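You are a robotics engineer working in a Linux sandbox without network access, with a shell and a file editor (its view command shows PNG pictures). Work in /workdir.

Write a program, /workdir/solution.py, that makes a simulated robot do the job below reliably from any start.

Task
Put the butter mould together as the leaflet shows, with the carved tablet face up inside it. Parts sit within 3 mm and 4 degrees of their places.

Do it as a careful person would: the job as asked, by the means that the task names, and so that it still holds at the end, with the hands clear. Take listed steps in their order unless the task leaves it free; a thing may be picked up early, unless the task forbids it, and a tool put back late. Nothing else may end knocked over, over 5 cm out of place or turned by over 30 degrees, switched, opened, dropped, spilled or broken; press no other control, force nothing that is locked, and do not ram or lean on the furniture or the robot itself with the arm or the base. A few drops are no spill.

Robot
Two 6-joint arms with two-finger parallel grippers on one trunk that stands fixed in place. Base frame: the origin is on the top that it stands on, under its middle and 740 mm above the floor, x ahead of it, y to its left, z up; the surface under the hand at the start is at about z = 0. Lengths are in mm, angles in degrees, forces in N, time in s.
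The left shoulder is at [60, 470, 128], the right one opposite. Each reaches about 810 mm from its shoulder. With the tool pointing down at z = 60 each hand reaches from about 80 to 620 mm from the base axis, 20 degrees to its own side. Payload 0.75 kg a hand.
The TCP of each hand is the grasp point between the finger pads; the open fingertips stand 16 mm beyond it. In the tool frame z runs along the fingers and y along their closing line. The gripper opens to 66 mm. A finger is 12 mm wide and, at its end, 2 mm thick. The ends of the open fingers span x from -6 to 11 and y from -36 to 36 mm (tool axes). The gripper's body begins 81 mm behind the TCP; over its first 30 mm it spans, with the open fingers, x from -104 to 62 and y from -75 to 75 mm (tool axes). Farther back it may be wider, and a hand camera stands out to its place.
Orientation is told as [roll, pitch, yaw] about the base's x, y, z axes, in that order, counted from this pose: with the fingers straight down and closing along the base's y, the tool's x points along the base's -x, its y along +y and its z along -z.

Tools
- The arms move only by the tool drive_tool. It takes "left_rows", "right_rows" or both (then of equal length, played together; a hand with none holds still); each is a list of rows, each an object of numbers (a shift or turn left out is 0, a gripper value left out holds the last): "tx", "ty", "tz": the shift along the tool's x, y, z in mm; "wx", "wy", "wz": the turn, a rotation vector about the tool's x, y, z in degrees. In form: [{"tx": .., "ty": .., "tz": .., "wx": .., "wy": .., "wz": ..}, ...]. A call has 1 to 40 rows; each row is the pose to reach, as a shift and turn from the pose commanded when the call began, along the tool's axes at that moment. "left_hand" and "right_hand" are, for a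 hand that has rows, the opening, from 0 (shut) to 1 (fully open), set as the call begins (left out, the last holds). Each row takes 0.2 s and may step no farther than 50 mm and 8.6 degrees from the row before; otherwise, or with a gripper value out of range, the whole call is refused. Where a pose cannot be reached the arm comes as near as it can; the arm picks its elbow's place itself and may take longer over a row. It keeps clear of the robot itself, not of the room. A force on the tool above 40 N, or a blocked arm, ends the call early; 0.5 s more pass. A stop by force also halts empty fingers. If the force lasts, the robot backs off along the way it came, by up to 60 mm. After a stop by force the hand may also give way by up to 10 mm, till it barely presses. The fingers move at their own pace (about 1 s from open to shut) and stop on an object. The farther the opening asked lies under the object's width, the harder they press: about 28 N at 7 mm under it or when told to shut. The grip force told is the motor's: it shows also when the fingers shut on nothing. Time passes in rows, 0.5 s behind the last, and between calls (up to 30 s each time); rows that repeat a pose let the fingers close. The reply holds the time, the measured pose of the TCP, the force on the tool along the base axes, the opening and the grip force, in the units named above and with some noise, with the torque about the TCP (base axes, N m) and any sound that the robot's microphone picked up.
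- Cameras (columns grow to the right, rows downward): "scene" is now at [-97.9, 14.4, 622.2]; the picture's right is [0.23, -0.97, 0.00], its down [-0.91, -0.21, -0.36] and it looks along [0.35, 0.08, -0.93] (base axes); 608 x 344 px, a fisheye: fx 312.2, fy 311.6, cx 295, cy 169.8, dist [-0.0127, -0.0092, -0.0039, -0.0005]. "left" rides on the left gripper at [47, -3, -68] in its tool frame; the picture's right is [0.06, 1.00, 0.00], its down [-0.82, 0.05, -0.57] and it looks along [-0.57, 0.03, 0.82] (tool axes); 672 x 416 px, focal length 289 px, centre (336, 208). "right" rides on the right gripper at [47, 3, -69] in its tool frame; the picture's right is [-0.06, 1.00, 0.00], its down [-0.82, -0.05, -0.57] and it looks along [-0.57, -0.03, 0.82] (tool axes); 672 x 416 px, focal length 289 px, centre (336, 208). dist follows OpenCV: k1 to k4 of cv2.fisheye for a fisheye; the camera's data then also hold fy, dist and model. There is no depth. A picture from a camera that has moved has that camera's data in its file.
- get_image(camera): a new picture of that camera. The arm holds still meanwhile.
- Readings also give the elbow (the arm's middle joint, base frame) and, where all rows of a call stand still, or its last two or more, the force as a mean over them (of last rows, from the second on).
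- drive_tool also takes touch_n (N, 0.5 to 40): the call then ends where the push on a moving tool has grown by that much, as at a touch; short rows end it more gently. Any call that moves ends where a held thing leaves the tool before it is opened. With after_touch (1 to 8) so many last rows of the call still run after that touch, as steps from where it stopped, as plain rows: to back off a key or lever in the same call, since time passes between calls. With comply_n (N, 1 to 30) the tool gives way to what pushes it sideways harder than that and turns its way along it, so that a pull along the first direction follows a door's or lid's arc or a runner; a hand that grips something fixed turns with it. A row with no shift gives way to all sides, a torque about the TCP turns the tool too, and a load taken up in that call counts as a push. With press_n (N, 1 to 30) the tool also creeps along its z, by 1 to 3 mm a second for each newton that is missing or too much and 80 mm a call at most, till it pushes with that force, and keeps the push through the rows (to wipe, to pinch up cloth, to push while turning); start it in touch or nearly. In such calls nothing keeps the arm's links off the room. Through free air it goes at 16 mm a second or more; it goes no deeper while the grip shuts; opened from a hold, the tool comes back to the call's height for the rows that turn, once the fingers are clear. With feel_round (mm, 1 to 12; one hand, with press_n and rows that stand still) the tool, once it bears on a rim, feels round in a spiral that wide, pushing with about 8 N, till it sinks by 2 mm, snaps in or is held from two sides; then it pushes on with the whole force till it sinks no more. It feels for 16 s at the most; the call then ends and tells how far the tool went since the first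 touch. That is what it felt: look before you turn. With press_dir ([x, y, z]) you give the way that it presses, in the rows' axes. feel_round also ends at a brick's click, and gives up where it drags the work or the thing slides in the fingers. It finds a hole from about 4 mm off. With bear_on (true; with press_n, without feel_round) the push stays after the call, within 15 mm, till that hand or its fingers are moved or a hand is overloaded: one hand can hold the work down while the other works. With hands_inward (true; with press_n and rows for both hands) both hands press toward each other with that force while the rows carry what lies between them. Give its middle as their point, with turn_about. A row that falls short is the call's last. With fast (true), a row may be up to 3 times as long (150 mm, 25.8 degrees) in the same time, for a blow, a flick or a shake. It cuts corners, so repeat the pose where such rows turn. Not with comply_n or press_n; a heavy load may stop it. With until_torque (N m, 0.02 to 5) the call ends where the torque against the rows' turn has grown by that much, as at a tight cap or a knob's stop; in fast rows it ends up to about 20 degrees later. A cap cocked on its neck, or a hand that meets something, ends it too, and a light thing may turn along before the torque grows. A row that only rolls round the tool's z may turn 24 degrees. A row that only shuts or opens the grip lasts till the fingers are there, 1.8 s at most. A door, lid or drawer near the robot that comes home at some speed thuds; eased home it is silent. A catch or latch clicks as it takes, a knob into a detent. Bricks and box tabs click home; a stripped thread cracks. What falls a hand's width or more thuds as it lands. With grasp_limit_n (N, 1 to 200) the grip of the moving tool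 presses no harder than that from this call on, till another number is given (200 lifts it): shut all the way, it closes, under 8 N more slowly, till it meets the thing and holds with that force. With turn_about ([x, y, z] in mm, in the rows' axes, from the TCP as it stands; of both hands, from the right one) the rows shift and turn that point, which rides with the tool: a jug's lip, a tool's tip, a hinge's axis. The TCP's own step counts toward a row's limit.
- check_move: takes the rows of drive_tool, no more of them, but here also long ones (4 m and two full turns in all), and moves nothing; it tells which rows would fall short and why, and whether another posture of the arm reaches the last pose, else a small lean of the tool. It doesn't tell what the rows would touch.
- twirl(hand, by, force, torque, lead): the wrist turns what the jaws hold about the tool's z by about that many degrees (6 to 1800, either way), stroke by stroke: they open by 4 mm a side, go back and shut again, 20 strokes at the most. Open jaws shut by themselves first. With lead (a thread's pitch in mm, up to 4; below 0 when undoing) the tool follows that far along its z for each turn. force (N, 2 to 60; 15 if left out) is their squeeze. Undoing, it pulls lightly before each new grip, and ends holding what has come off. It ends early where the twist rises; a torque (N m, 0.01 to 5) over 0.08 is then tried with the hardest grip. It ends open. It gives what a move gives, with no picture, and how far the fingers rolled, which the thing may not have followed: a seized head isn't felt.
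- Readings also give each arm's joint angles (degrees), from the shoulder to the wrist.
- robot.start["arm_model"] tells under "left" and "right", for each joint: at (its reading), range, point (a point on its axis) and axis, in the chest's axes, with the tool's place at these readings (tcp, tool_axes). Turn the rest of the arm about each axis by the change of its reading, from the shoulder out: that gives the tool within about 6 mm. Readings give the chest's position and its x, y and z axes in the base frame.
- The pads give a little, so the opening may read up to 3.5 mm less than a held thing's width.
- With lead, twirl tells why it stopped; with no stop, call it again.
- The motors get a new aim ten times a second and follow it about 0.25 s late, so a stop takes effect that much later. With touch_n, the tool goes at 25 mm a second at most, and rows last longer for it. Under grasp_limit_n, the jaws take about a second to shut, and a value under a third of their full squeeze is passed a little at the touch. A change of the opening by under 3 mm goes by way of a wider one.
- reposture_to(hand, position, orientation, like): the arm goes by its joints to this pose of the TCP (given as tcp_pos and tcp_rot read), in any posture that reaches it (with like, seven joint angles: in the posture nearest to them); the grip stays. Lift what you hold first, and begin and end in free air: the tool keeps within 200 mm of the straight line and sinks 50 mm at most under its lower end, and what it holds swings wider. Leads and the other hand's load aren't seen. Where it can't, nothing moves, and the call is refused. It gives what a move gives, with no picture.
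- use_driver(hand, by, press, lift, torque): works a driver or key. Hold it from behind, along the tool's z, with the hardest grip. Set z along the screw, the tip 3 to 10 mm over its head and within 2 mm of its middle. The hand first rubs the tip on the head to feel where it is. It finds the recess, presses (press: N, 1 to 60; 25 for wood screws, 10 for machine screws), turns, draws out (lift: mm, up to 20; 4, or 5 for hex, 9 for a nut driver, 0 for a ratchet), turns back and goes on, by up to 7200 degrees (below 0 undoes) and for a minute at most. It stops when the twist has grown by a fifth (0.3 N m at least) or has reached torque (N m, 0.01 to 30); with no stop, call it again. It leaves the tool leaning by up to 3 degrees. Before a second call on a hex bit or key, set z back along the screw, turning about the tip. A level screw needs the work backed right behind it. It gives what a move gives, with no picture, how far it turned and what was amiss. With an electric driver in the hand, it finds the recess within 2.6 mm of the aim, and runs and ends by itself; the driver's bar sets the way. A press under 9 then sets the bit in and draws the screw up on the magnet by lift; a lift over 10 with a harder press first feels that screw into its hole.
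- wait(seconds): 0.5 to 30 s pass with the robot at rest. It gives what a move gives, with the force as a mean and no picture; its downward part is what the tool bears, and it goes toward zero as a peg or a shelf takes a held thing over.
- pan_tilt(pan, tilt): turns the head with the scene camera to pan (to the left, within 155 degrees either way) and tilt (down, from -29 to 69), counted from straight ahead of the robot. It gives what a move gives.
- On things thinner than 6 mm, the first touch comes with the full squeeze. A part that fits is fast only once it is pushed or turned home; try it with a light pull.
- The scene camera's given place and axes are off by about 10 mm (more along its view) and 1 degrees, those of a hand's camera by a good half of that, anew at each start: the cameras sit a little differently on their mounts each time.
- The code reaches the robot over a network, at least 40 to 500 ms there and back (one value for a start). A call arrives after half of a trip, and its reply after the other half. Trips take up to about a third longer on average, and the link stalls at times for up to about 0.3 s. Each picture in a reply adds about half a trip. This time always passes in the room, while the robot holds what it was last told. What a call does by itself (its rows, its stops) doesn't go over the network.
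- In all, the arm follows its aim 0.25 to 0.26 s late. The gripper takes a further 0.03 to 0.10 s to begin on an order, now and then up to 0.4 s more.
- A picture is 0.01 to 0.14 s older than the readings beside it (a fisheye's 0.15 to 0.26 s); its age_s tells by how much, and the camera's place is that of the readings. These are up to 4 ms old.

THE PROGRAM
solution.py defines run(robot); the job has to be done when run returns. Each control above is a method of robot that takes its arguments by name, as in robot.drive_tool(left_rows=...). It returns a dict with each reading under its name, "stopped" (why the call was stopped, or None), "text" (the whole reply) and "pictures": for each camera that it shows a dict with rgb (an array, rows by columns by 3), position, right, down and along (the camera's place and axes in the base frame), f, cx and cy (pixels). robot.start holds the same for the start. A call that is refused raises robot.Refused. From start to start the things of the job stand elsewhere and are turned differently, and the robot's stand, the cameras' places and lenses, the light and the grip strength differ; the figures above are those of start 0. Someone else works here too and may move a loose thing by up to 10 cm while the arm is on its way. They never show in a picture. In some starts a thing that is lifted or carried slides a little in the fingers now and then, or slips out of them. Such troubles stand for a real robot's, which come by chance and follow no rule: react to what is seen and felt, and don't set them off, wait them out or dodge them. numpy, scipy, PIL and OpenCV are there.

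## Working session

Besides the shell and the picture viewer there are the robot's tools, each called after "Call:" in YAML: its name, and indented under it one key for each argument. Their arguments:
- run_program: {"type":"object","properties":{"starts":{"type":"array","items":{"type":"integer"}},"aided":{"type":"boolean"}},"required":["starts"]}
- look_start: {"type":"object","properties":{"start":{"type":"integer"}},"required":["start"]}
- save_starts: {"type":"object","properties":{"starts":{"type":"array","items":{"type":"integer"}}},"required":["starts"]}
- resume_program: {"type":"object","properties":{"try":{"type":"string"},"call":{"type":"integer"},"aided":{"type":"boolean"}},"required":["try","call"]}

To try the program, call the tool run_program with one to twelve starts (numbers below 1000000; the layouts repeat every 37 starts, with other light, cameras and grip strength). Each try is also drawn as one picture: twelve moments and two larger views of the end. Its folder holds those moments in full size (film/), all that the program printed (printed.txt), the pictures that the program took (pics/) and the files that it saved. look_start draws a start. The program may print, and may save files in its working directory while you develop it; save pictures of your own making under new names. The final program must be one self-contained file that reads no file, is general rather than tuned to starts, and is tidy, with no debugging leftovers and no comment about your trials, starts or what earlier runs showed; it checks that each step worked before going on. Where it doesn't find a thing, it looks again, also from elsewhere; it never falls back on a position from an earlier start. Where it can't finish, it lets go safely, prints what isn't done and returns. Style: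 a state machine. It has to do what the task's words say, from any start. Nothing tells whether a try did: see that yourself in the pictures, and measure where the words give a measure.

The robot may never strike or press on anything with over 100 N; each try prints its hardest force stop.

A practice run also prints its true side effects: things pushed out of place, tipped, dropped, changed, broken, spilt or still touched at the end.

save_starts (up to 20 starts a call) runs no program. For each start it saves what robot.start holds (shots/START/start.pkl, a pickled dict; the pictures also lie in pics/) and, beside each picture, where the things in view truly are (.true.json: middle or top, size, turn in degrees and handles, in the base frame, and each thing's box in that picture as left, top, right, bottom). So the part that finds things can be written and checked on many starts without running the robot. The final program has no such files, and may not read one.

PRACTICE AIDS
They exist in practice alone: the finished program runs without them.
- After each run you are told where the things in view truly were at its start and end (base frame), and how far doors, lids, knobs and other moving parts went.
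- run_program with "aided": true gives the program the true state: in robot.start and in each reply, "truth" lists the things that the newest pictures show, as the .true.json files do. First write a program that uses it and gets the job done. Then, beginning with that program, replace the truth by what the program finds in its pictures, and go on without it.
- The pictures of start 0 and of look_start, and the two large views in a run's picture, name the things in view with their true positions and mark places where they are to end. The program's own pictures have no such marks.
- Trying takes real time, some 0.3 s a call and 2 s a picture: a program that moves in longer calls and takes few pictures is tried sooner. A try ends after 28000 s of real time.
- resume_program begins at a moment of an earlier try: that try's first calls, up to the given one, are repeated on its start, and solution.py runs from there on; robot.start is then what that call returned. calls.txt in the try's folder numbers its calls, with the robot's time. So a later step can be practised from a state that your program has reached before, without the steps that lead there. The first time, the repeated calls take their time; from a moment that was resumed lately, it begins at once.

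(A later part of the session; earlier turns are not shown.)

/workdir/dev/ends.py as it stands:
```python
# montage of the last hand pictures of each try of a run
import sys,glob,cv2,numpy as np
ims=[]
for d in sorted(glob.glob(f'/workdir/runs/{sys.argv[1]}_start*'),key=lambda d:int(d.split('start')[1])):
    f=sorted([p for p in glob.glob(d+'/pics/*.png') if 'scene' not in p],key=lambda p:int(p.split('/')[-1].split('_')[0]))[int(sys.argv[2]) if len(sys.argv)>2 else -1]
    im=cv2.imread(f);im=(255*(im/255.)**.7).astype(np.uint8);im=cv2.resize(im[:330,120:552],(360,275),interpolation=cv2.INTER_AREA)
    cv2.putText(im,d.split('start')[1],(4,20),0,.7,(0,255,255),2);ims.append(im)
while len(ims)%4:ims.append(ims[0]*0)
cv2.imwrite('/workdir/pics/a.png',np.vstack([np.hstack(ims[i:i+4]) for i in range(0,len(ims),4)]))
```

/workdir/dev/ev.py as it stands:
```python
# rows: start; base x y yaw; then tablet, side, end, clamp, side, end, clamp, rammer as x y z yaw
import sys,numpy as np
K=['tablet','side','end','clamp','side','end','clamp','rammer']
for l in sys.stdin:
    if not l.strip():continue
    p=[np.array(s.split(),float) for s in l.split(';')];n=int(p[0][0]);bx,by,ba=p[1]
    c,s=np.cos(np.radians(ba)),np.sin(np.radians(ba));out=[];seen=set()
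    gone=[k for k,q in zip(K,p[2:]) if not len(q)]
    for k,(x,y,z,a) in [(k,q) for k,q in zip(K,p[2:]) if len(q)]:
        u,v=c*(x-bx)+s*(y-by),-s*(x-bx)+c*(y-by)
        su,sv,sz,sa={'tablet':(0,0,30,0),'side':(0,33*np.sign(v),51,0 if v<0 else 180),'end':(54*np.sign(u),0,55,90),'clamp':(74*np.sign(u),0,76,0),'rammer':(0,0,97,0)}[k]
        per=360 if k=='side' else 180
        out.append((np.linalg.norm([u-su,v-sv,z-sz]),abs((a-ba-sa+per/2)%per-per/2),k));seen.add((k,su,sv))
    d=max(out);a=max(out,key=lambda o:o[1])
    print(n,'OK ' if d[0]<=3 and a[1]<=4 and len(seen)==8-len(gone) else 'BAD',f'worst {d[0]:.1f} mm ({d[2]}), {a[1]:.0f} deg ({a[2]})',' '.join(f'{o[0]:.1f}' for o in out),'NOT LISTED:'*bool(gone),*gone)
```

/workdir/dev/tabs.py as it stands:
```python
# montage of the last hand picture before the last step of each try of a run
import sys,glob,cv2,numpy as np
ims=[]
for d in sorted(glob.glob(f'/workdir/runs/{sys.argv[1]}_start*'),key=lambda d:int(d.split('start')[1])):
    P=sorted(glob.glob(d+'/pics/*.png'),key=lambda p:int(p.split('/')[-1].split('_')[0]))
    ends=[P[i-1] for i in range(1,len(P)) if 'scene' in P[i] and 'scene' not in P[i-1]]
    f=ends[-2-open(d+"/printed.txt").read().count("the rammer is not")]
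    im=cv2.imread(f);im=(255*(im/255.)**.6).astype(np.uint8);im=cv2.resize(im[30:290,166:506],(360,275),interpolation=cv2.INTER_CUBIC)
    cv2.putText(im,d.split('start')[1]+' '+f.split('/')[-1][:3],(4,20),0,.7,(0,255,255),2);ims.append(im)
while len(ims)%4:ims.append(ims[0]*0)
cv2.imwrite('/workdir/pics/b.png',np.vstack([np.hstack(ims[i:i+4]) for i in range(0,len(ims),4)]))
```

View /workdir/pics/c.png

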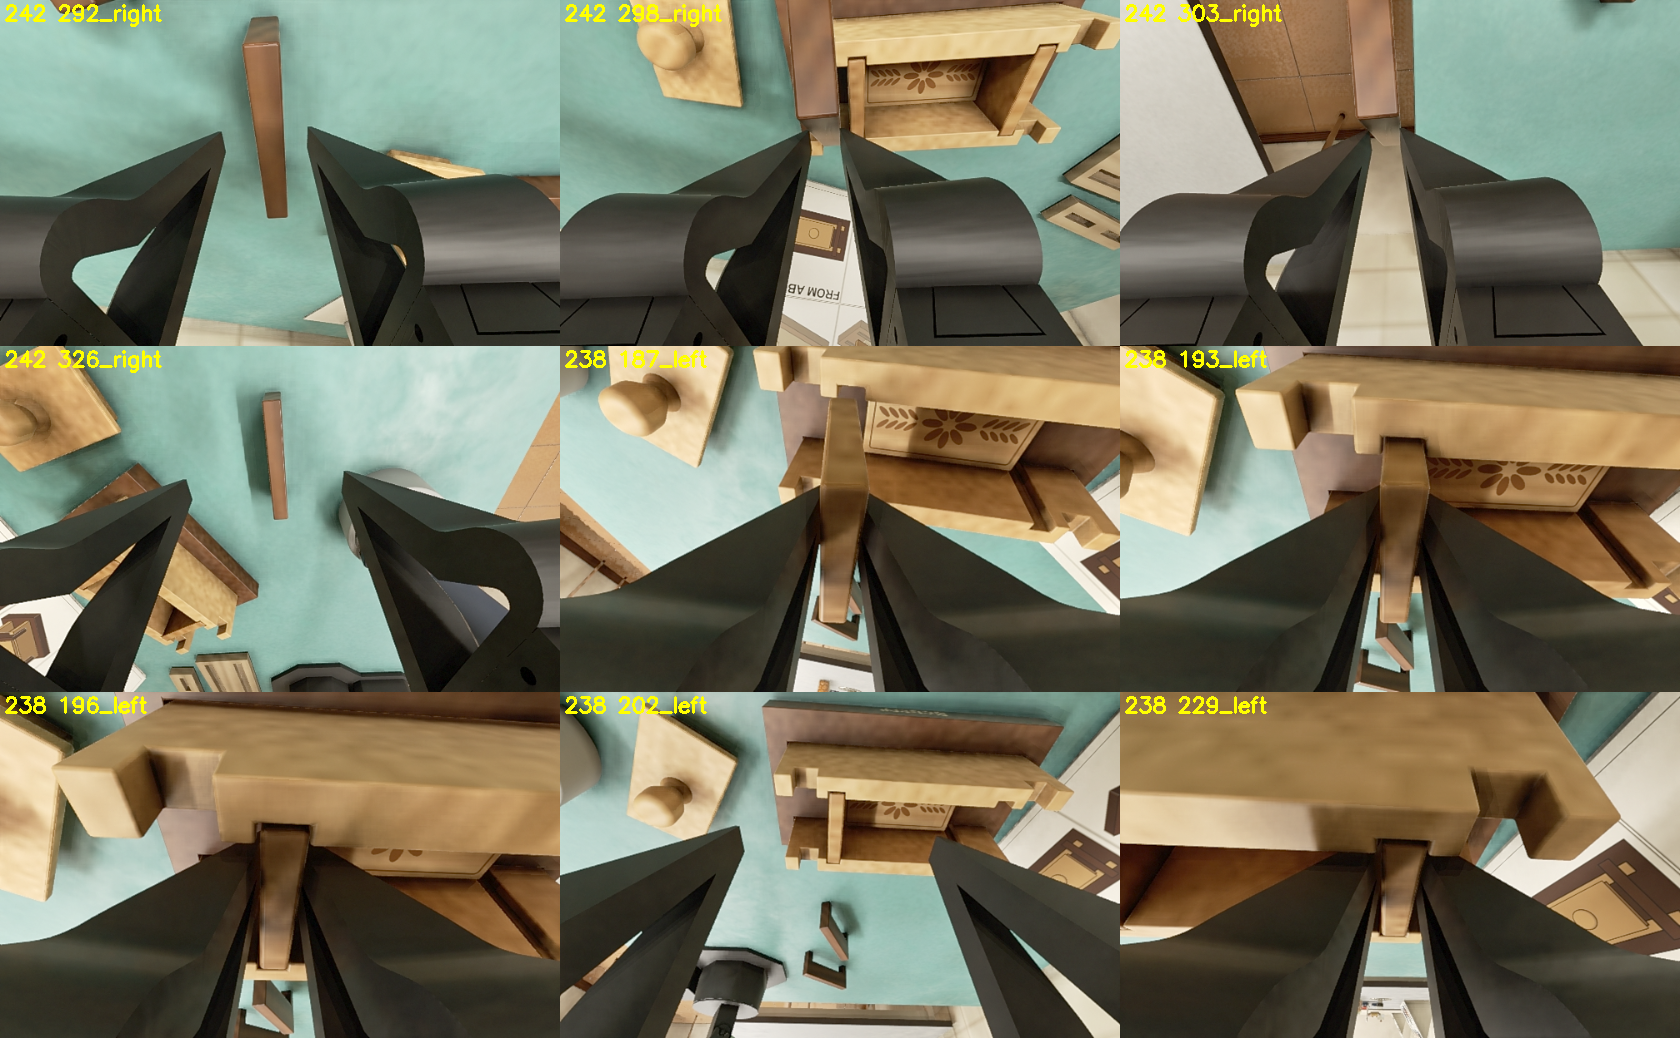

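Call:
run_program:
  starts: [255,256,257,258,259,260,261,262,263,264,265,266]

```text
start 255: the program ran to its end; ended at 684 s after 392 calls; force stops 0; side effects: none; picture: runs/051_start255/film.png
truly, at the start (base frame, mm): butter mould base middle [287.0, 109.0, 14.0], turned 26.0 degrees; carved tablet middle [221.0, -119.0, 9.0], turned -149.0 degrees; grooved side middle [215.0, 345.0, 38.0], turned -89.0 degrees; end board middle [372.0, 440.0, 34.0], turned -85.0 degrees; wooden clamp middle [375.0, -252.0, 23.0], turned 84.0 degrees; grooved side middle [271.0, 346.0, 38.0], turned -89.0 degrees; end board middle [380.0, 344.0, 34.0], turned -85.0 degrees; wooden clamp middle [223.0, -269.0, 23.0], turned 40.0 degrees; butter rammer middle [340.0, -369.0, 32.0], turned 15.0 degrees; leaflet middle [585.0, 63.0, 133.0], turned -88.0 degrees; end holder middle [376.0, 392.0, 8.0], turned -85.0 degrees; side holder middle [243.0, 345.0, 8.0], turned -89.0 degrees
truly, at the end (base frame, mm): butter mould base middle [205.0, 21.0, 14.0], turned 0.0 degrees; carved tablet middle [205.0, 21.0, 30.0], turned 180.0 degrees; grooved side middle [204.0, -12.0, 51.0], turned 0.0 degrees; end board middle [150.0, 21.0, 55.0], turned -90.0 degrees; wooden clamp middle [130.0, 21.0, 76.0], turned 180.0 degrees; grooved side middle [204.0, 54.0, 51.0], turned 180.0 degrees; end board middle [259.0, 21.0, 55.0], turned -90.0 degrees; wooden clamp middle [279.0, 21.0, 76.0], turned 0.0 degrees; butter rammer middle [206.0, 22.0, 97.0], turned 0.0 degrees; end holder middle [375.0, 392.0, 8.0], turned -85.0 degrees; side holder middle [243.0, 346.0, 8.0], turned -89.0 degrees
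Held up in state CARRY: the base slipped from the fingers.
Held up in state GRASP: the base is not where it was seen.
The butter mould is together.

start 256: the program ran to its end; ended at 516 s after 290 calls; force stops 0; side effects: none; picture: runs/051_start256/film.png
truly, at the start (base frame, mm): butter mould base middle [295.0, 79.0, 14.0], turned 142.0 degrees; carved tablet middle [167.0, -115.0, 9.0], turned -127.0 degrees; grooved side middle [219.0, 328.0, 38.0], turned -65.0 degrees; end board middle [416.0, 429.0, 34.0], turned -85.0 degrees; wooden clamp middle [441.0, -210.0, 23.0], turned -136.0 degrees; grooved side middle [269.0, 352.0, 38.0], turned -65.0 degrees; end board middle [424.0, 333.0, 34.0], turned -85.0 degrees; wooden clamp middle [299.0, -415.0, 23.0], turned 109.0 degrees; butter rammer middle [379.0, -106.0, 32.0], turned -4.0 degrees; side holder middle [244.0, 340.0, 8.0], turned -65.0 degrees; leaflet middle [595.0, 89.0, 133.0], turned -83.0 degrees; end holder middle [420.0, 381.0, 8.0], turned -85.0 degrees
truly, at the end (base frame, mm): butter mould base middle [237.0, 38.0, 14.0], turned 150.0 degrees; carved tablet middle [237.0, 38.0, 30.0], turned -30.0 degrees; grooved side middle [220.0, 9.0, 51.0], turned -30.0 degrees; end board middle [190.0, 65.0, 55.0], turned -120.0 degrees; wooden clamp middle [173.0, 75.0, 76.0], turned -30.0 degrees; grooved side middle [254.0, 66.0, 51.0], turned 150.0 degrees; end board middle [284.0, 11.0, 55.0], turned -120.0 degrees; wooden clamp middle [301.0, 1.0, 76.0], turned 150.0 degrees; butter rammer middle [238.0, 38.0, 97.0], turned -30.0 degrees; end holder middle [419.0, 381.0, 8.0], turned -85.0 degrees; side holder middle [243.0, 341.0, 8.0], turned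 -65.0 degrees
Held up in state GRASP: the base is not where it was seen.
The butter mould is together.

start 257: the program ran to its end; ended at 592 s after 338 calls; force stops 0; side effects: none; picture: runs/051_start257/film.png
truly, at the start (base frame, mm): butter mould base middle [319.0, 54.0, 14.0], turned 69.0 degrees; carved tablet middle [223.0, -175.0, 9.0], turned 127.0 degrees; grooved side middle [255.0, 348.0, 38.0], turned -94.0 degrees; end board middle [390.0, 368.0, 34.0], turned -90.0 degrees; wooden clamp middle [264.0, -329.0, 23.0], turned -95.0 degrees; grooved side middle [311.0, 345.0, 38.0], turned -94.0 degrees; end board middle [390.0, 272.0, 34.0], turned -90.0 degrees; wooden clamp middle [401.0, -337.0, 23.0], turned -41.0 degrees; butter rammer middle [456.0, -141.0, 32.0], turned -159.0 degrees; end holder middle [390.0, 320.0, 8.0], turned -90.0 degrees; side holder middle [283.0, 346.0, 8.0], turned -94.0 degrees; leaflet middle [533.0, 145.0, 133.0], turned -90.0 degrees
truly, at the end (base frame, mm): butter mould base middle [246.0, -1.0, 14.0], turned 1.0 degrees; carved tablet middle [246.0, -1.0, 30.0], turned -179.0 degrees; grooved side middle [247.0, -34.0, 51.0], turned 1.0 degrees; end board middle [300.0, 0.0, 55.0], turned -89.0 degrees; wooden clamp middle [320.0, 0.0, 76.0], turned -179.0 degrees; grooved side middle [246.0, 32.0, 51.0], turned -179.0 degrees; wooden clamp middle [172.0, -2.0, 76.0], turned 1.0 degrees; butter rammer middle [247.0, -1.0, 97.0], turned -180.0 degrees; side holder middle [282.0, 347.0, 8.0], turned -94.0 degrees; end holder middle [390.0, 321.0, 8.0], turned -90.0 degrees
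Held up in state CHECK: the side does not sit right.
Held up in state CHECK: the side does not sit right.
The butter mould is together.

start 258: the program ran to its end; ended at 542 s after 344 calls; force stops 0; side effects: none; picture: runs/051_start258/film.png
truly, at the start (base frame, mm): butter mould base middle [184.0, -162.0, 14.0], turned -67.0 degrees; carved tablet middle [186.0, -650.0, 9.0], turned -154.0 degrees; grooved side middle [156.0, 154.0, 38.0], turned -117.0 degrees; end board middle [339.0, 141.0, 34.0], turned -54.0 degrees; wooden clamp middle [469.0, -521.0, 23.0], turned 19.0 degrees; grooved side middle [206.0, 129.0, 38.0], turned -117.0 degrees; end board middle [396.0, 64.0, 34.0], turned -54.0 degrees; wooden clamp middle [183.0, -382.0, 23.0], turned -169.0 degrees; butter rammer middle [324.0, -389.0, 32.0], turned 102.0 degrees; end holder middle [368.0, 103.0, 8.0], turned -54.0 degrees; side holder middle [181.0, 141.0, 8.0], turned -117.0 degrees
truly, at the end (base frame, mm): butter mould base middle [255.0, -40.0, 14.0], turned -121.0 degrees; carved tablet middle [255.0, -40.0, 30.0], turned -121.0 degrees; grooved side middle [283.0, -58.0, 51.0], turned 60.0 degrees; end board middle [282.0, 6.0, 55.0], turned -31.0 degrees; wooden clamp middle [218.0, -105.0, 76.0], turned 60.0 degrees; grooved side middle [226.0, -24.0, 51.0], turned -120.0 degrees; end board middle [227.0, -87.0, 55.0], turned -30.0 degrees; wooden clamp middle [293.0, 23.0, 76.0], turned 60.0 degrees; butter rammer middle [255.0, -39.0, 97.0], turned -120.0 degrees
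The butter mould is together.

start 259: the program ran to its end; ended at 609 s after 328 calls; force stops 0; side effects: none; picture: runs/051_start259/film.png
truly, at the start (base frame, mm): butter mould base middle [297.0, 110.0, 14.0], turned -104.0 degrees; carved tablet middle [380.0, -364.0, 9.0], turned 150.0 degrees; grooved side middle [114.0, 252.0, 38.0], turned -90.0 degrees; end board middle [452.0, 433.0, 34.0], turned -127.0 degrees; wooden clamp middle [141.0, 74.0, 23.0], turned 169.0 degrees; grooved side middle [170.0, 252.0, 38.0], turned -90.0 degrees; end board middle [395.0, 356.0, 34.0], turned -127.0 degrees; wooden clamp middle [201.0, -287.0, 23.0], turned -108.0 degrees; butter rammer middle [206.0, -155.0, 32.0], turned 164.0 degrees; end holder middle [423.0, 394.0, 8.0], turned -127.0 degrees; side holder middle [142.0, 252.0, 8.0], turned -90.0 degrees
truly, at the end (base frame, mm): butter mould base middle [276.0, 21.0, 14.0], turned -105.0 degrees; carved tablet middle [276.0, 21.0, 30.0], turned -105.0 degrees; grooved side middle [308.0, 13.0, 51.0], turned 75.0 degrees; end board middle [290.0, 74.0, 55.0], turned 165.0 degrees; wooden clamp middle [295.0, 92.0, 76.0], turned -105.0 degrees; grooved side middle [244.0, 29.0, 51.0], turned -105.0 degrees; end board middle [262.0, -32.0, 55.0], turned 165.0 degrees; wooden clamp middle [257.0, -50.0, 76.0], turned -105.0 degrees; butter rammer middle [276.0, 23.0, 97.0], turned -105.0 degrees; end holder middle [423.0, 394.0, 8.0], turned -126.0 degrees; side holder middle [142.0, 253.0, 8.0], turned -90.0 degrees
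The butter mould is together.

start 260: the program ran to its end; ended at 654 s after 345 calls; force stops 0; side effects: none; picture: runs/051_start260/film.png
truly, at the start (base frame, mm): butter mould base middle [214.0, 55.0, 14.0], turned -51.0 degrees; carved tablet middle [307.0, -358.0, 9.0], turned -112.0 degrees; grooved side middle [155.0, 311.0, 38.0], turned -95.0 degrees; end board middle [310.0, 417.0, 34.0], turned -79.0 degrees; wooden clamp middle [177.0, -126.0, 23.0], turned -88.0 degrees; grooved side middle [211.0, 306.0, 38.0], turned -95.0 degrees; end board middle [329.0, 323.0, 34.0], turned -79.0 degrees; wooden clamp middle [269.0, -173.0, 23.0], turned -104.0 degrees; butter rammer middle [187.0, -300.0, 32.0], turned -81.0 degrees; end holder middle [319.0, 370.0, 8.0], turned -79.0 degrees; side holder middle [183.0, 309.0, 8.0], turned -95.0 degrees; leaflet middle [523.0, -6.0, 133.0], turned -98.0 degrees
truly, at the end (base frame, mm): butter mould base middle [206.0, -7.0, 14.0], turned -14.0 degrees; carved tablet middle [206.0, -7.0, 30.0], turned -14.0 degrees; grooved side middle [197.0, -39.0, 51.0], turned -14.0 degrees; end board middle [258.0, -21.0, 55.0], turned -104.0 degrees; wooden clamp middle [277.0, -25.0, 76.0], turned -14.0 degrees; grooved side middle [214.0, 25.0, 51.0], turned 166.0 degrees; end board middle [153.0, 5.0, 55.0], turned -104.0 degrees; wooden clamp middle [134.0, 11.0, 76.0], turned 166.0 degrees; butter rammer middle [205.0, -8.0, 97.0], turned -15.0 degrees; end holder middle [320.0, 370.0, 8.0], turned -79.0 degrees; side holder middle [183.0, 309.0, 8.0], turned -95.0 degrees
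The butter mould is together.

start 261: the program ran to its end; ended at 556 s after 308 calls; force stops 0; side effects: none; picture: runs/051_start261/film.png
truly, at the start (base frame, mm): butter mould base middle [294.0, 122.0, 14.0], turned 110.0 degrees; carved tablet middle [208.0, -69.0, 9.0], turned -32.0 degrees; grooved side middle [233.0, 386.0, 38.0], turned -77.0 degrees; end board middle [439.0, 357.0, 34.0], turned -95.0 degrees; wooden clamp middle [106.0, -180.0, 23.0], turned 161.0 degrees; grooved side middle [288.0, 399.0, 38.0], turned -77.0 degrees; end board middle [431.0, 261.0, 34.0], turned -95.0 degrees; wooden clamp middle [231.0, -239.0, 23.0], turned 14.0 degrees; butter rammer middle [401.0, -56.0, 32.0], turned -3.0 degrees; end holder middle [435.0, 309.0, 8.0], turned -95.0 degrees; side holder middle [261.0, 392.0, 8.0], turned -77.0 degrees; leaflet middle [616.0, 196.0, 133.0], turned -82.0 degrees
truly, at the end (base frame, mm): butter mould base middle [226.0, 55.0, 14.0], turned 150.0 degrees; grooved side middle [209.0, 26.0, 51.0], turned -30.0 degrees; end board middle [179.0, 82.0, 55.0], turned -120.0 degrees; wooden clamp middle [290.0, 19.0, 76.0], turned 150.0 degrees; grooved side middle [242.0, 84.0, 51.0], turned 150.0 degrees; end board middle [273.0, 28.0, 55.0], turned -120.0 degrees; wooden clamp middle [161.0, 92.0, 76.0], turned 150.0 degrees; butter rammer middle [227.0, 55.0, 97.0], turned -31.0 degrees; side holder middle [261.0, 392.0, 8.0], turned -77.0 degrees; end holder middle [435.0, 309.0, 8.0], turned -94.0 degrees
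The butter mould is together.

start 262: the program ran to its end; ended at 622 s after 370 calls; force stops 0; side effects: none; picture: runs/051_start262/film.png
truly, at the start (base frame, mm): butter mould base middle [136.0, -249.0, 14.0], turned 88.0 degrees; carved tablet middle [139.0, 35.0, 9.0], turned 135.0 degrees; grooved side middle [174.0, 230.0, 38.0], turned -74.0 degrees; end board middle [340.0, 238.0, 34.0], turned -55.0 degrees; wooden clamp middle [296.0, -275.0, 23.0], turned 86.0 degrees; grooved side middle [227.0, 246.0, 38.0], turned -74.0 degrees; end board middle [395.0, 159.0, 34.0], turned -55.0 degrees; wooden clamp middle [216.0, -476.0, 23.0], turned 16.0 degrees; butter rammer middle [309.0, -138.0, 32.0], turned -11.0 degrees; end holder middle [368.0, 198.0, 8.0], turned -55.0 degrees; side holder middle [200.0, 238.0, 8.0], turned -74.0 degrees; leaflet middle [598.0, -103.0, 133.0], turned -91.0 degrees
truly, at the end (base frame, mm): butter mould base middle [337.0, 9.0, 14.0], turned 165.0 degrees; carved tablet middle [337.0, 9.0, 30.0], turned 165.0 degrees; grooved side middle [327.0, -23.0, 51.0], turned -15.0 degrees; end board middle [284.0, 23.0, 55.0], turned -105.0 degrees; wooden clamp middle [265.0, 28.0, 76.0], turned 165.0 degrees; grooved side middle [345.0, 41.0, 51.0], turned 165.0 degrees; end board middle [389.0, -5.0, 55.0], turned -105.0 degrees; wooden clamp middle [408.0, -11.0, 76.0], turned -15.0 degrees; butter rammer middle [336.0, 10.0, 97.0], turned -15.0 degrees; side holder middle [200.0, 239.0, 8.0], turned -74.0 degrees
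Held up in state SEAT: the end is not where it was seen.
The butter mould is together.

start 263: the program ran to its end; ended at 842 s after 356 calls; force stops 0; side effects: none; picture: runs/051_start263/film.png
truly, at the start (base frame, mm): butter mould base middle [352.0, 36.0, 14.0], turned -177.0 degrees; carved tablet middle [151.0, 27.0, 9.0], turned 129.0 degrees; grooved side middle [234.0, 275.0, 38.0], turned -80.0 degrees; end board middle [430.0, 380.0, 34.0], turned -115.0 degrees; wooden clamp middle [476.0, -226.0, 23.0], turned -5.0 degrees; grooved side middle [289.0, 285.0, 38.0], turned -80.0 degrees; end board middle [389.0, 293.0, 34.0], turned -115.0 degrees; wooden clamp middle [305.0, -121.0, 23.0], turned -123.0 degrees; butter rammer middle [201.0, -245.0, 32.0], turned 133.0 degrees; side holder middle [262.0, 280.0, 8.0], turned -80.0 degrees; end holder middle [409.0, 337.0, 8.0], turned -115.0 degrees; leaflet middle [619.0, 145.0, 133.0], turned -81.0 degrees
truly, at the end (base frame, mm): butter mould base middle [351.0, 32.0, 14.0], turned -178.0 degrees; carved tablet middle [351.0, 32.0, 30.0], turned 2.0 degrees; grooved side middle [352.0, -1.0, 51.0], turned 2.0 degrees; end board middle [405.0, 34.0, 55.0], turned 92.0 degrees; wooden clamp middle [277.0, 29.0, 76.0], turned 2.0 degrees; grooved side middle [350.0, 65.0, 51.0], turned -178.0 degrees; end board middle [297.0, 30.0, 55.0], turned -88.0 degrees; wooden clamp middle [425.0, 34.0, 76.0], turned -178.0 degrees; butter rammer middle [352.0, 31.0, 97.0], turned 2.0 degrees; end holder middle [407.0, 338.0, 8.0], turned -116.0 degrees; side holder middle [262.0, 281.0, 8.0], turned -80.0 degrees
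The butter mould is together.

start 264: the program ran to its end; ended at 634 s after 308 calls; force stops 0; side effects: none; picture: runs/051_start264/film.png
truly, at the start (base frame, mm): butter mould base middle [214.0, 4.0, 14.0], turned -146.0 degrees; carved tablet middle [331.0, -366.0, 9.0], turned 57.0 degrees; grooved side middle [150.0, 254.0, 38.0], turned -79.0 degrees; end board middle [320.0, 299.0, 34.0], turned -74.0 degrees; wooden clamp middle [219.0, -348.0, 23.0], turned -60.0 degrees; grooved side middle [205.0, 265.0, 38.0], turned -79.0 degrees; end board middle [346.0, 207.0, 34.0], turned -74.0 degrees; wooden clamp middle [285.0, -478.0, 23.0], turned -109.0 degrees; butter rammer middle [403.0, -213.0, 32.0], turned -71.0 degrees; leaflet middle [558.0, 140.0, 133.0], turned -99.0 degrees; end holder middle [333.0, 253.0, 8.0], turned -74.0 degrees; side holder middle [178.0, 259.0, 8.0], turned -79.0 degrees
truly, at the end (base frame, mm): butter mould base middle [213.0, 3.0, 14.0], turned -146.0 degrees; carved tablet middle [213.0, 4.0, 30.0], turned 34.0 degrees; grooved side middle [232.0, -24.0, 51.0], turned 34.0 degrees; end board middle [169.0, -27.0, 55.0], turned -56.0 degrees; wooden clamp middle [153.0, -38.0, 76.0], turned 34.0 degrees; grooved side middle [195.0, 31.0, 51.0], turned -146.0 degrees; end board middle [258.0, 35.0, 55.0], turned -56.0 degrees; wooden clamp middle [275.0, 45.0, 76.0], turned -146.0 degrees; butter rammer middle [215.0, 4.0, 97.0], turned -146.0 degrees; end holder middle [333.0, 254.0, 8.0], turned -74.0 degrees; side holder middle [177.0, 261.0, 8.0], turned -79.0 degrees
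The butter mould is together.

start 265: the program ran to its end; ended at 544 s after 311 calls; force stops 0; side effects: none; picture: runs/051_start265/film.png
truly, at the start (base frame, mm): butter mould base middle [221.0, -11.0, 14.0], turned -115.0 degrees; carved tablet middle [189.0, -218.0, 9.0], turned 2.0 degrees; grooved side middle [189.0, 309.0, 38.0], turned -101.0 degrees; end board middle [426.0, 347.0, 34.0], turned -99.0 degrees; wooden clamp middle [296.0, -351.0, 23.0], turned 63.0 degrees; grooved side middle [244.0, 298.0, 38.0], turned -101.0 degrees; end board middle [411.0, 252.0, 34.0], turned -99.0 degrees; wooden clamp middle [344.0, -480.0, 23.0], turned -10.0 degrees; butter rammer middle [410.0, -31.0, 32.0], turned 145.0 degrees; end holder middle [418.0, 300.0, 8.0], turned -99.0 degrees; side holder middle [216.0, 304.0, 8.0], turned -101.0 degrees; leaflet middle [618.0, 101.0, 133.0], turned -89.0 degrees
truly, at the end (base frame, mm): butter mould base middle [221.0, -16.0, 14.0], turned -116.0 degrees; carved tablet middle [221.0, -16.0, 30.0], turned 64.0 degrees; grooved side middle [250.0, -31.0, 51.0], turned 64.0 degrees; end board middle [244.0, 32.0, 55.0], turned 154.0 degrees; wooden clamp middle [253.0, 50.0, 76.0], turned 64.0 degrees; grooved side middle [191.0, -2.0, 51.0], turned -116.0 degrees; end board middle [197.0, -66.0, 55.0], turned 154.0 degrees; wooden clamp middle [189.0, -83.0, 76.0], turned 64.0 degrees; butter rammer middle [219.0, -17.0, 97.0], turned -116.0 degrees; side holder middle [215.0, 305.0, 8.0], turned -101.0 degrees; end holder middle [417.0, 300.0, 8.0], turned -99.0 degrees
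Held up in state GRASP: the tablet is not where it was seen.
The butter mould is together.

start 266: the program ran to its end; ended at 641 s after 402 calls; force stops 0; side effects: none; picture: runs/051_start266/film.png
truly, at the start (base frame, mm): butter mould base middle [226.0, -44.0, 14.0], turned -145.0 degrees; carved tablet middle [225.0, -429.0, 9.0], turned -91.0 degrees; grooved side middle [151.0, 226.0, 38.0], turned -87.0 degrees; end board middle [402.0, 296.0, 34.0], turned -89.0 degrees; wooden clamp middle [376.0, -499.0, 23.0], turned -28.0 degrees; grooved side middle [207.0, 229.0, 38.0], turned -87.0 degrees; end board middle [405.0, 200.0, 34.0], turned -89.0 degrees; wooden clamp middle [319.0, -241.0, 23.0], turned 99.0 degrees; butter rammer middle [457.0, -302.0, 32.0], turned -99.0 degrees; end holder middle [404.0, 248.0, 8.0], turned -89.0 degrees; leaflet middle [591.0, 10.0, 133.0], turned -96.0 degrees; side holder middle [179.0, 228.0, 8.0], turned -87.0 degrees
truly, at the end (base frame, mm): butter mould base middle [197.0, -4.0, 14.0], turned -180.0 degrees; carved tablet middle [198.0, -4.0, 30.0], turned 0.0 degrees; grooved side middle [197.0, -37.0, 51.0], turned 0.0 degrees; end board middle [251.0, -4.0, 55.0], turned -90.0 degrees; wooden clamp middle [271.0, -4.0, 76.0], turned 0.0 degrees; grooved side middle [197.0, 29.0, 51.0], turned -180.0 degrees; end board middle [143.0, -5.0, 55.0], turned -90.0 degrees; wooden clamp middle [123.0, -5.0, 76.0], turned -180.0 degrees; butter rammer middle [197.0, -4.0, 97.0], turned 0.0 degrees; end holder middle [403.0, 248.0, 8.0], turned -89.0 degrees; side holder middle [179.0, 228.0, 8.0], turned -87.0 degrees
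Held up in state CHECK: the side does not sit right.
Held up in state CHECK: the side does not sit right.
The butter mould is together.
```

```bash
cd /workdir; python3 dev/ev.py <<'E'
255;205 21 0;205 21 30 180;204 -12 51 0;150 21 55 -90;130 21 76 180;204 54 51 180;259 21 55 -90;279 21 76 0;206 22 97 0
256;237 38 150;237 38 30 -30;220 9 51 -30;190 65 55 -120;173 75 76 -30;254 66 51 150;284 11 55 -120;301 1 76 150;238 38 97 -30
257;246 -1 1;246 -1 30 -179;247 -34 51 1;300 0 55 -89;320 0 76 -179;246 32 51 -179;;172 -2 76 1;247 -1 97 -180
258;255 -40 -121;255 -40 30 -121;283 -58 51 60;282 6 55 -31;218 -105 76 60;226 -24 51 -120;227 -87 55 -30;293 23 76 60;255 -39 97 -120
259;276 21 -105;276 21 30 -105;308 13 51 75;290 74 55 165;295 92 76 -105;244 29 51 -105;262 -32 55 165;257 -50 76 -105;276 23 97 -105
260;206 -7 -14;206 -7 30 -14;197 -39 51 -14;258 -21 55 -104;277 -25 76 -14;214 25 51 166;153 5 55 -104;134 11 76 166;205 -8 97 -15
261;226 55 150;;209 26 51 -30;179 82 55 -120;290 19 76 150;242 84 51 150;273 28 55 -120;161 92 76 150;227 55 97 -31
262;337 9 165;337 9 30 165;327 -23 51 -15;284 23 55 -105;265 28 76 165;345 41 51 165;389 -5 55 -105;408 -11 76 -15;336 10 97 -15
263;351 32 -178;351 32 30 2;352 -1 51 2;405 34 55 92;277 29 76 2;350 65 51 -178;297 30 55 -88;425 34 76 -178;352 31 97 2
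264;213 3 -146;213 4 30 34;232 -24 51 34;169 -27 55 -56;153 -38 76 34;195 31 51 -146;258 35 55 -56;275 45 76 -146;215 4 97 -146
265;221 -16 -116;221 -16 30 64;250 -31 51 64;244 32 55 154;253 50 76 64;191 -2 51 -116;197 -66 55 154;189 -83 76 64;219 -17 97 -116
266;197 -4 -180;198 -4 30 0;197 -37 51 0;251 -4 55 -90;271 -4 76 0;197 29 51 -180;143 -5 55 -90;123 -5 76 -180;197 -4 97 0
E
python3 dev/ends.py 051; python3 dev/tabs.py 051
```

```text
255 OK  worst 1.4 mm (rammer), 0 deg (tablet) 0.0 1.0 1.0 1.0 1.0 0.0 0.0 1.4 
256 OK  worst 1.0 mm (rammer), 0 deg (tablet) 0.0 0.7 0.2 0.1 0.8 0.2 0.1 1.0 
257 OK  worst 1.0 mm (rammer), 1 deg (rammer) 0.0 0.4 0.1 0.3 0.6 0.3 1.0 NOT LISTED: end
258 OK  worst 1.9 mm (clamp), 1 deg (side) 0.0 1.0 0.9 1.9 1.2 0.7 0.4 1.0 
259 OK  worst 2.0 mm (rammer), 0 deg (tablet) 0.0 0.6 0.8 0.5 0.6 0.8 0.5 2.0 
260 OK  worst 1.4 mm (rammer), 1 deg (rammer) 0.0 1.0 1.0 0.8 0.0 1.2 0.2 1.4 
261 OK  worst 1.0 mm (clamp), 1 deg (rammer) 0.7 0.2 1.0 0.7 0.2 0.9 1.0 NOT LISTED: tablet
262 OK  worst 1.5 mm (side), 0 deg (tablet) 0.0 1.5 0.8 0.5 0.6 0.2 1.0 1.4 
263 OK  worst 1.4 mm (rammer), 0 deg (tablet) 0.0 0.2 0.1 0.4 0.2 0.1 0.6 1.4 
264 OK  worst 2.2 mm (rammer), 0 deg (tablet) 1.0 0.7 0.8 1.4 0.8 1.8 0.9 2.2 
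265 OK  worst 2.2 mm (rammer), 0 deg (tablet) 0.0 0.8 0.9 0.7 0.6 1.5 0.7 2.2 
266 OK  worst 1.0 mm (tablet), 0 deg (tablet) 1.0 0.0 0.0 0.0 0.0 1.0 1.0 0.0 
```

View /workdir/pics/a.png

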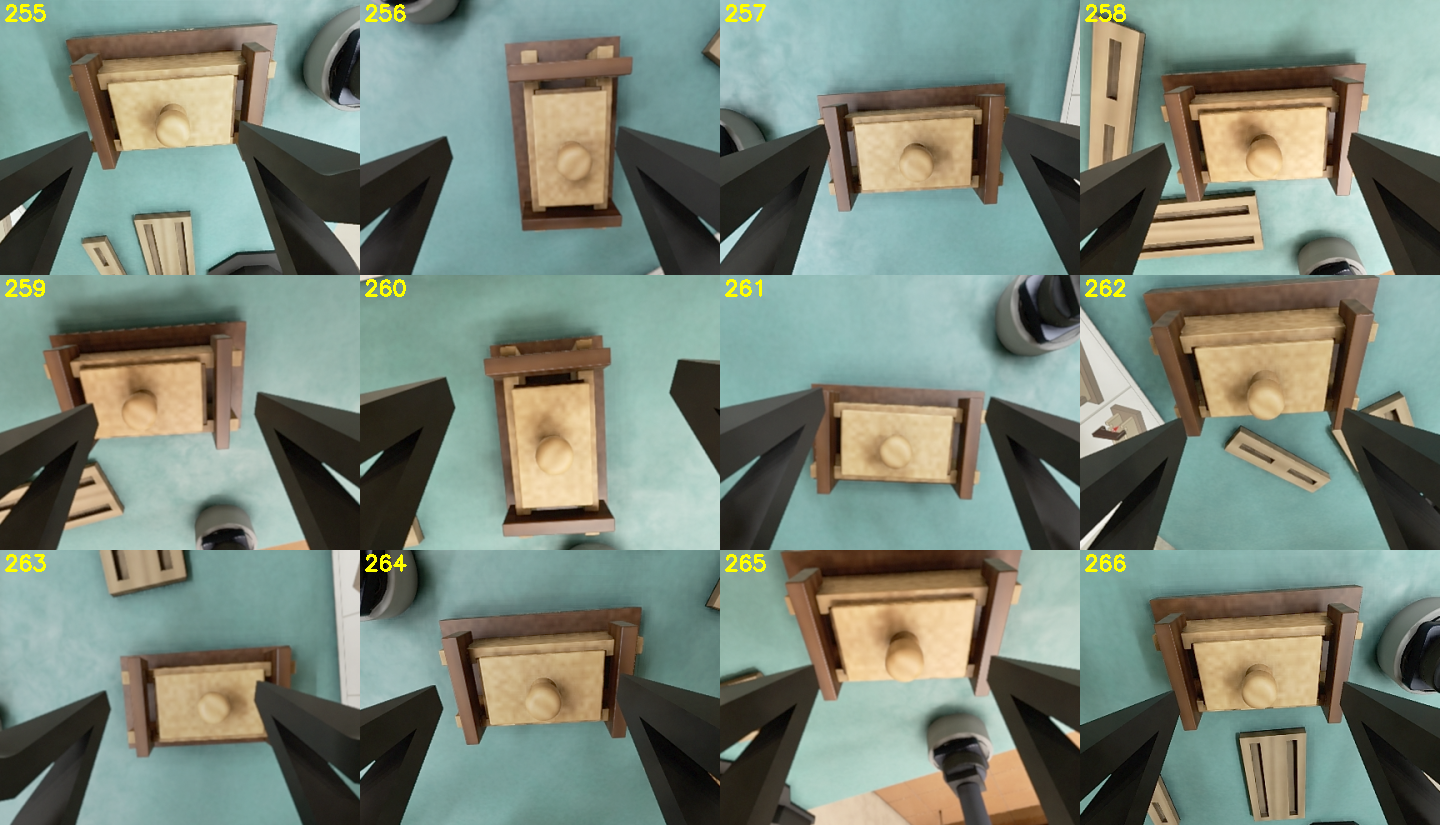

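View /workdir/pics/b.png

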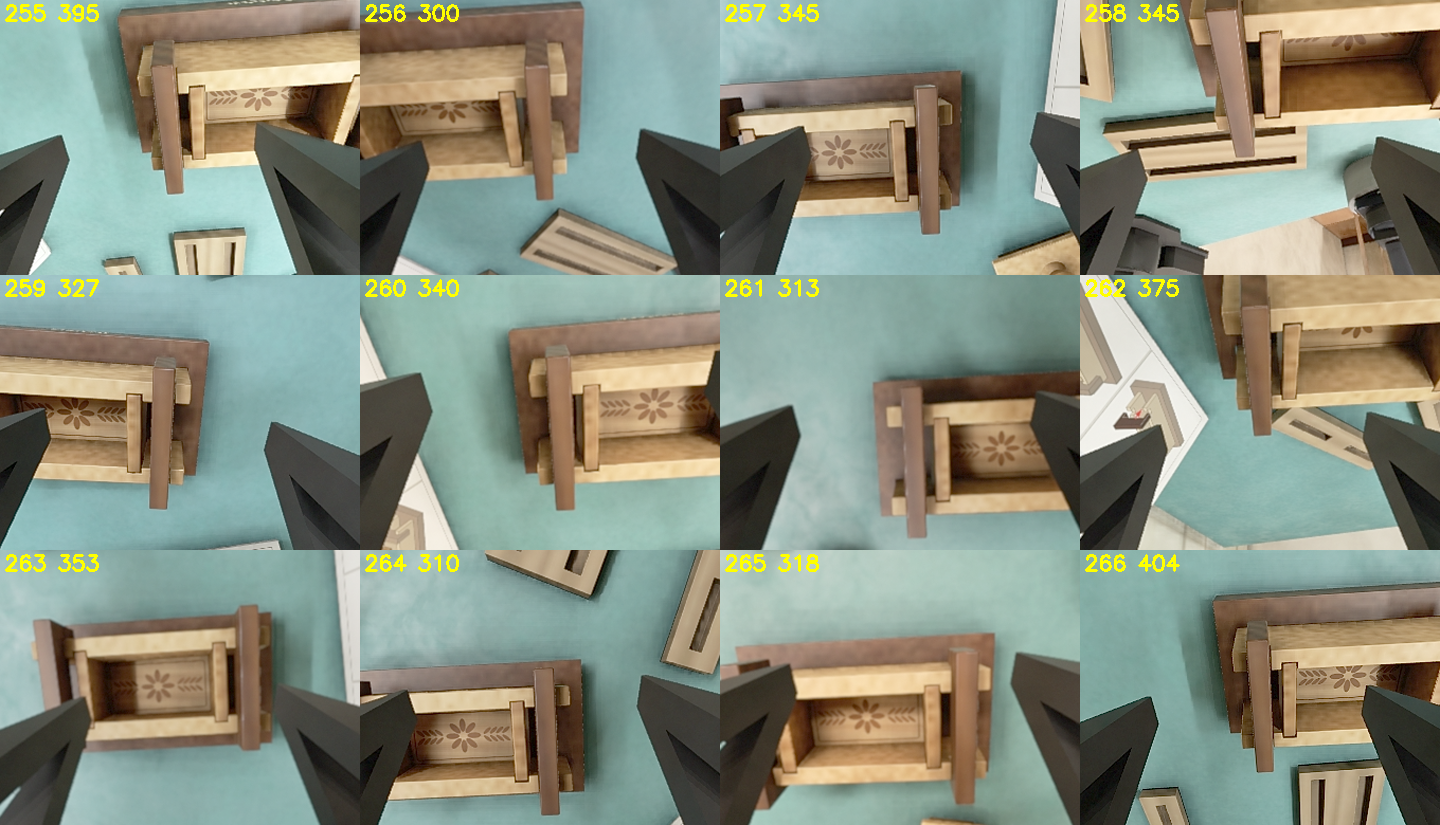

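Call:
run_program:
  starts: [267]

```text
start 267: the program ran to its end; ended at 643 s after 334 calls; force stops 0; side effects: none; picture: runs/052_start267/film.png
truly, at the start (base frame, mm): butter mould base middle [160.0, -140.0, 14.0], turned -113.0 degrees; carved tablet middle [162.0, 82.0, 9.0], turned -105.0 degrees; grooved side middle [266.0, 308.0, 38.0], turned -88.0 degrees; end board middle [460.0, 246.0, 34.0], turned -93.0 degrees; wooden clamp middle [412.0, -57.0, 23.0], turned 151.0 degrees; grooved side middle [322.0, 309.0, 38.0], turned -88.0 degrees; end board middle [455.0, 150.0, 34.0], turned -93.0 degrees; wooden clamp middle [258.0, -539.0, 23.0], turned -14.0 degrees; butter rammer middle [383.0, -426.0, 32.0], turned 74.0 degrees; end holder middle [457.0, 198.0, 8.0], turned -93.0 degrees; leaflet middle [632.0, -12.0, 133.0], turned -86.0 degrees; side holder middle [294.0, 309.0, 8.0], turned -88.0 degrees
truly, at the end (base frame, mm): butter mould base middle [247.0, -22.0, 14.0], turned -121.0 degrees; carved tablet middle [246.0, -22.0, 30.0], turned -121.0 degrees; grooved side middle [218.0, -5.0, 51.0], turned -120.0 degrees; end board middle [274.0, 25.0, 55.0], turned 149.0 degrees; wooden clamp middle [284.0, 41.0, 76.0], turned -121.0 degrees; grooved side middle [276.0, -39.0, 51.0], turned 59.0 degrees; end board middle [219.0, -69.0, 55.0], turned -31.0 degrees; wooden clamp middle [209.0, -85.0, 76.0], turned 60.0 degrees; butter rammer middle [246.0, -20.0, 97.0], turned 60.0 degrees; side holder middle [293.0, 309.0, 8.0], turned -88.0 degrees
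The butter mould is together.
```

```bash
cd /workdir; echo "267;247 -22 -121;246 -22 30 -121;218 -5 51 -120;274 25 55 149;284 41 76 -121;276 -39 51 59;219 -69 55 -31;209 -85 76 60;246 -20 97 60" | python3 dev/ev.py
grep -H "Held up" runs/0{49,50,51,52}_start*/printed.txt | sed 's/runs\/..._start//;s/\/printed.txt//' | sort -t: -k3
for r in 049_start240 050_start247 050_start253 051_start257 051_start266; do echo $r; ls runs/$r/pics | grep png | sed 's/.png//;s/_left/L/;s/_right/R/;s/_scene/S|/' | tr '\n' ' '; echo; done; cmp solution.py dev/solution_049.py && echo same; grep -n "def sits" -A14 solution.py
```

```text
267 OK  worst 2.2 mm (rammer), 1 deg (side) 1.0 0.7 1.1 1.2 0.7 0.7 0.4 2.2 
245:Held up in state GRASP: the base is not where it was seen.
254:Held up in state GRASP: the base is not where it was seen.
255:Held up in state GRASP: the base is not where it was seen.
256:Held up in state GRASP: the base is not where it was seen.
255:Held up in state CARRY: the base slipped from the fingers.
242:Held up in state CARRY: the clamp is not where it was seen.
242:Held up in state CHOOSE: the clamp is not where it was seen.
238:Held up in state SEAT: the end is not where it was seen.
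239:Held up in state GRASP: the end is not where it was seen.
262:Held up in state SEAT: the end is not where it was seen.
239:Held up in state CARRY: the end slipped from the fingers.
236:Held up in state GRASP: the rammer is not where it was seen.
237:Held up in state GRASP: the rammer is not where it was seen.
248:Held up in state GRASP: the rammer is not where it was seen.
240:Held up in state CHECK: the side does not sit right.
247:Held up in state CHECK: the side does not sit right.
253:Held up in state CHECK: the side does not sit right.
257:Held up in state CHECK: the side does not sit right.
257:Held up in state CHECK: the side does not sit right.
266:Held up in state CHECK: the side does not sit right.
266:Held up in state CHECK: the side does not sit right.
243:Held up in state GRASP: the tablet is not where it was seen.
250:Held up in state GRASP: the tablet is not where it was seen.
265:Held up in state GRASP: the tablet is not where it was seen.
254:Held up in state CARRY: the tablet slipped from the fingers.
049_start240
000L 000R 000S| 002S| 005S| 010L 014L 019R 023R 024S| 027R 031R 039R 041R 048R 052R 058R 062S| 066L 072L 074L 077L 085L 087L 091L 096L 100L 106L 109L 115L 118S| 120L 124L 131L 133L 136L 140L 146L 149L 155L 157S| 159L 162L 165L 171L 174L 179L 185L 190L 193S| 195L 198L 205L 207L 210L 214L 219L 227L 232L 234L 237L 242S| 244R 247R 253R 259R 261S| 263R 266R 272R 275R 279R 282R 288R 290S| 292R 295R 301R 304R 307R 310R 314R 318R 323R 325S| 327R 330R 336R 338R 342R 345R 348R 351R 353R 358R 364R 366S| 
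050_start247
000L 000R 000S| 002S| 005S| 012L 016L 021R 024R 025S| 028R 032R 041R 052R 055S| 064R 074R 082R 084R 091R 095R 101R 103S| 105L 109L 116L 119L 125L 128L 134L 138S| 141L 146L 153L 155L 158L 162L 168L 171L 177L 179S| 181L 184L 191L 193L 197L 202L 208L 213L 215L 218L 223S| 225R 228R 235R 240R 242S| 244L 247L 254L 256L 259L 265L 268L 273L 275S| 280R 286R 293R 295R 298R 301R 305R 310R 313R 318R 320S| 322R 325R 331R 333R 337R 340R 343R 347R 351R 356R 358S| 360R 363R 369R 371R 375R 378R 380R 385R 390R 392S| 
050_start253
000L 000R 000S| 002S| 005S| 010L 013L 018R 021R 022S| 024R 028R 037R 045R 048S| 053R 059R 067R 069R 076R 080R 086R 090S| 093L 097L 105L 107L 111L 114L 121L 124L 130L 134S| 137L 142L 149L 151L 154L 160L 164L 169L 172S| 174L 177L 184L 186L 192L 197L 203L 205S| 207L 210L 217L 219L 222L 226L 229L 235L 242L 247L 249L 252L 257S| 259R 262R 268R 274R 276S| 278R 281R 287R 290R 293R 297R 300R 306R 308S| 310R 313R 319R 322R 326R 329R 334R 337S| 339R 342R 348R 350R 354R 357R 359R 364R 369R 371S| 
051_start257
000L 000R 000S| 002S| 005S| 010L 013L 018R 021R 022S| 025L 029L 038L 046L 050S| 052R 056R 064R 066R 073R 077R 083R 085S| 089L 093L 101L 103L 107L 113L 116L 122L 125S| 130L 137L 144L 146L 152L 155L 161L 163S| 165L 168L 171L 177L 180L 186L 189L 194L 196L 199L 204S| 206R 209R 216R 221R 223S| 225L 228L 235L 237L 243L 250L 256L 258L 260L 265S| 267R 270R 276R 282R 284S| 286R 289R 295R 298R 302R 305R 311R 313S| 316R 320R 326R 328R 332R 336R 339R 345R 347S| 349R 352R 358R 360R 364R 366R 371R 376R 378S| 
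051_start266
000L 000R 000S| 002S| 005S| 010L 013L 018R 021R 022S| 025R 029R 038R 049R 052S| 084R 117R 125R 127R 134R 137R 143R 146S| 149L 153L 161L 163L 168L 174L 177L 183L 186S| 189L 194L 201L 203L 206L 210L 216L 219L 225L 227S| 229L 232L 239L 241L 247L 250L 255L 258L 260L 265S| 267R 270R 277R 282R 284S| 286L 289L 296L 298L 301L 304L 310L 315L 320L 322L 325L 330S| 332L 335L 341L 347L 349S| 351R 354R 360R 363R 367R 370R 375R 378S| 380R 383R 389R 391R 396R 399R 404R 406S| 408R 411R 417R 419R 423R 426R 428R 433R 436R 441R 444S| 
same
1540:def sits(kind, pose, leeway=1.):
1541-    """Whether a part with this pose from its seat is in place."""
1542-    miss = six(pose)
1543-    return corner_heights(kind, pose).max() < min(3 * leeway, .55 * ENTRIES[kind].rim) \
1544-        and norm(miss[:2]) < 3 * leeway and norm(miss[3:]) < (3 if kind == 'side' else 4) * leeway
1545-
1546-
1547-def hovers(kind, seat):
1548-    """The leaning poses from which a part can be lowered into a seat."""
1549-    start = ENTRIES[kind].approach[0]
1550-    return np.array([raised(seat @ leaning(kind, corner, *start), 6) for corner in leading_corners(seat)])
1551-
1552-
1553-def best_plan(scene, arms, parts, parent, seats):
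1554-    """The easiest way for one arm to bring one of the parts to one of the seats, or None."""
```

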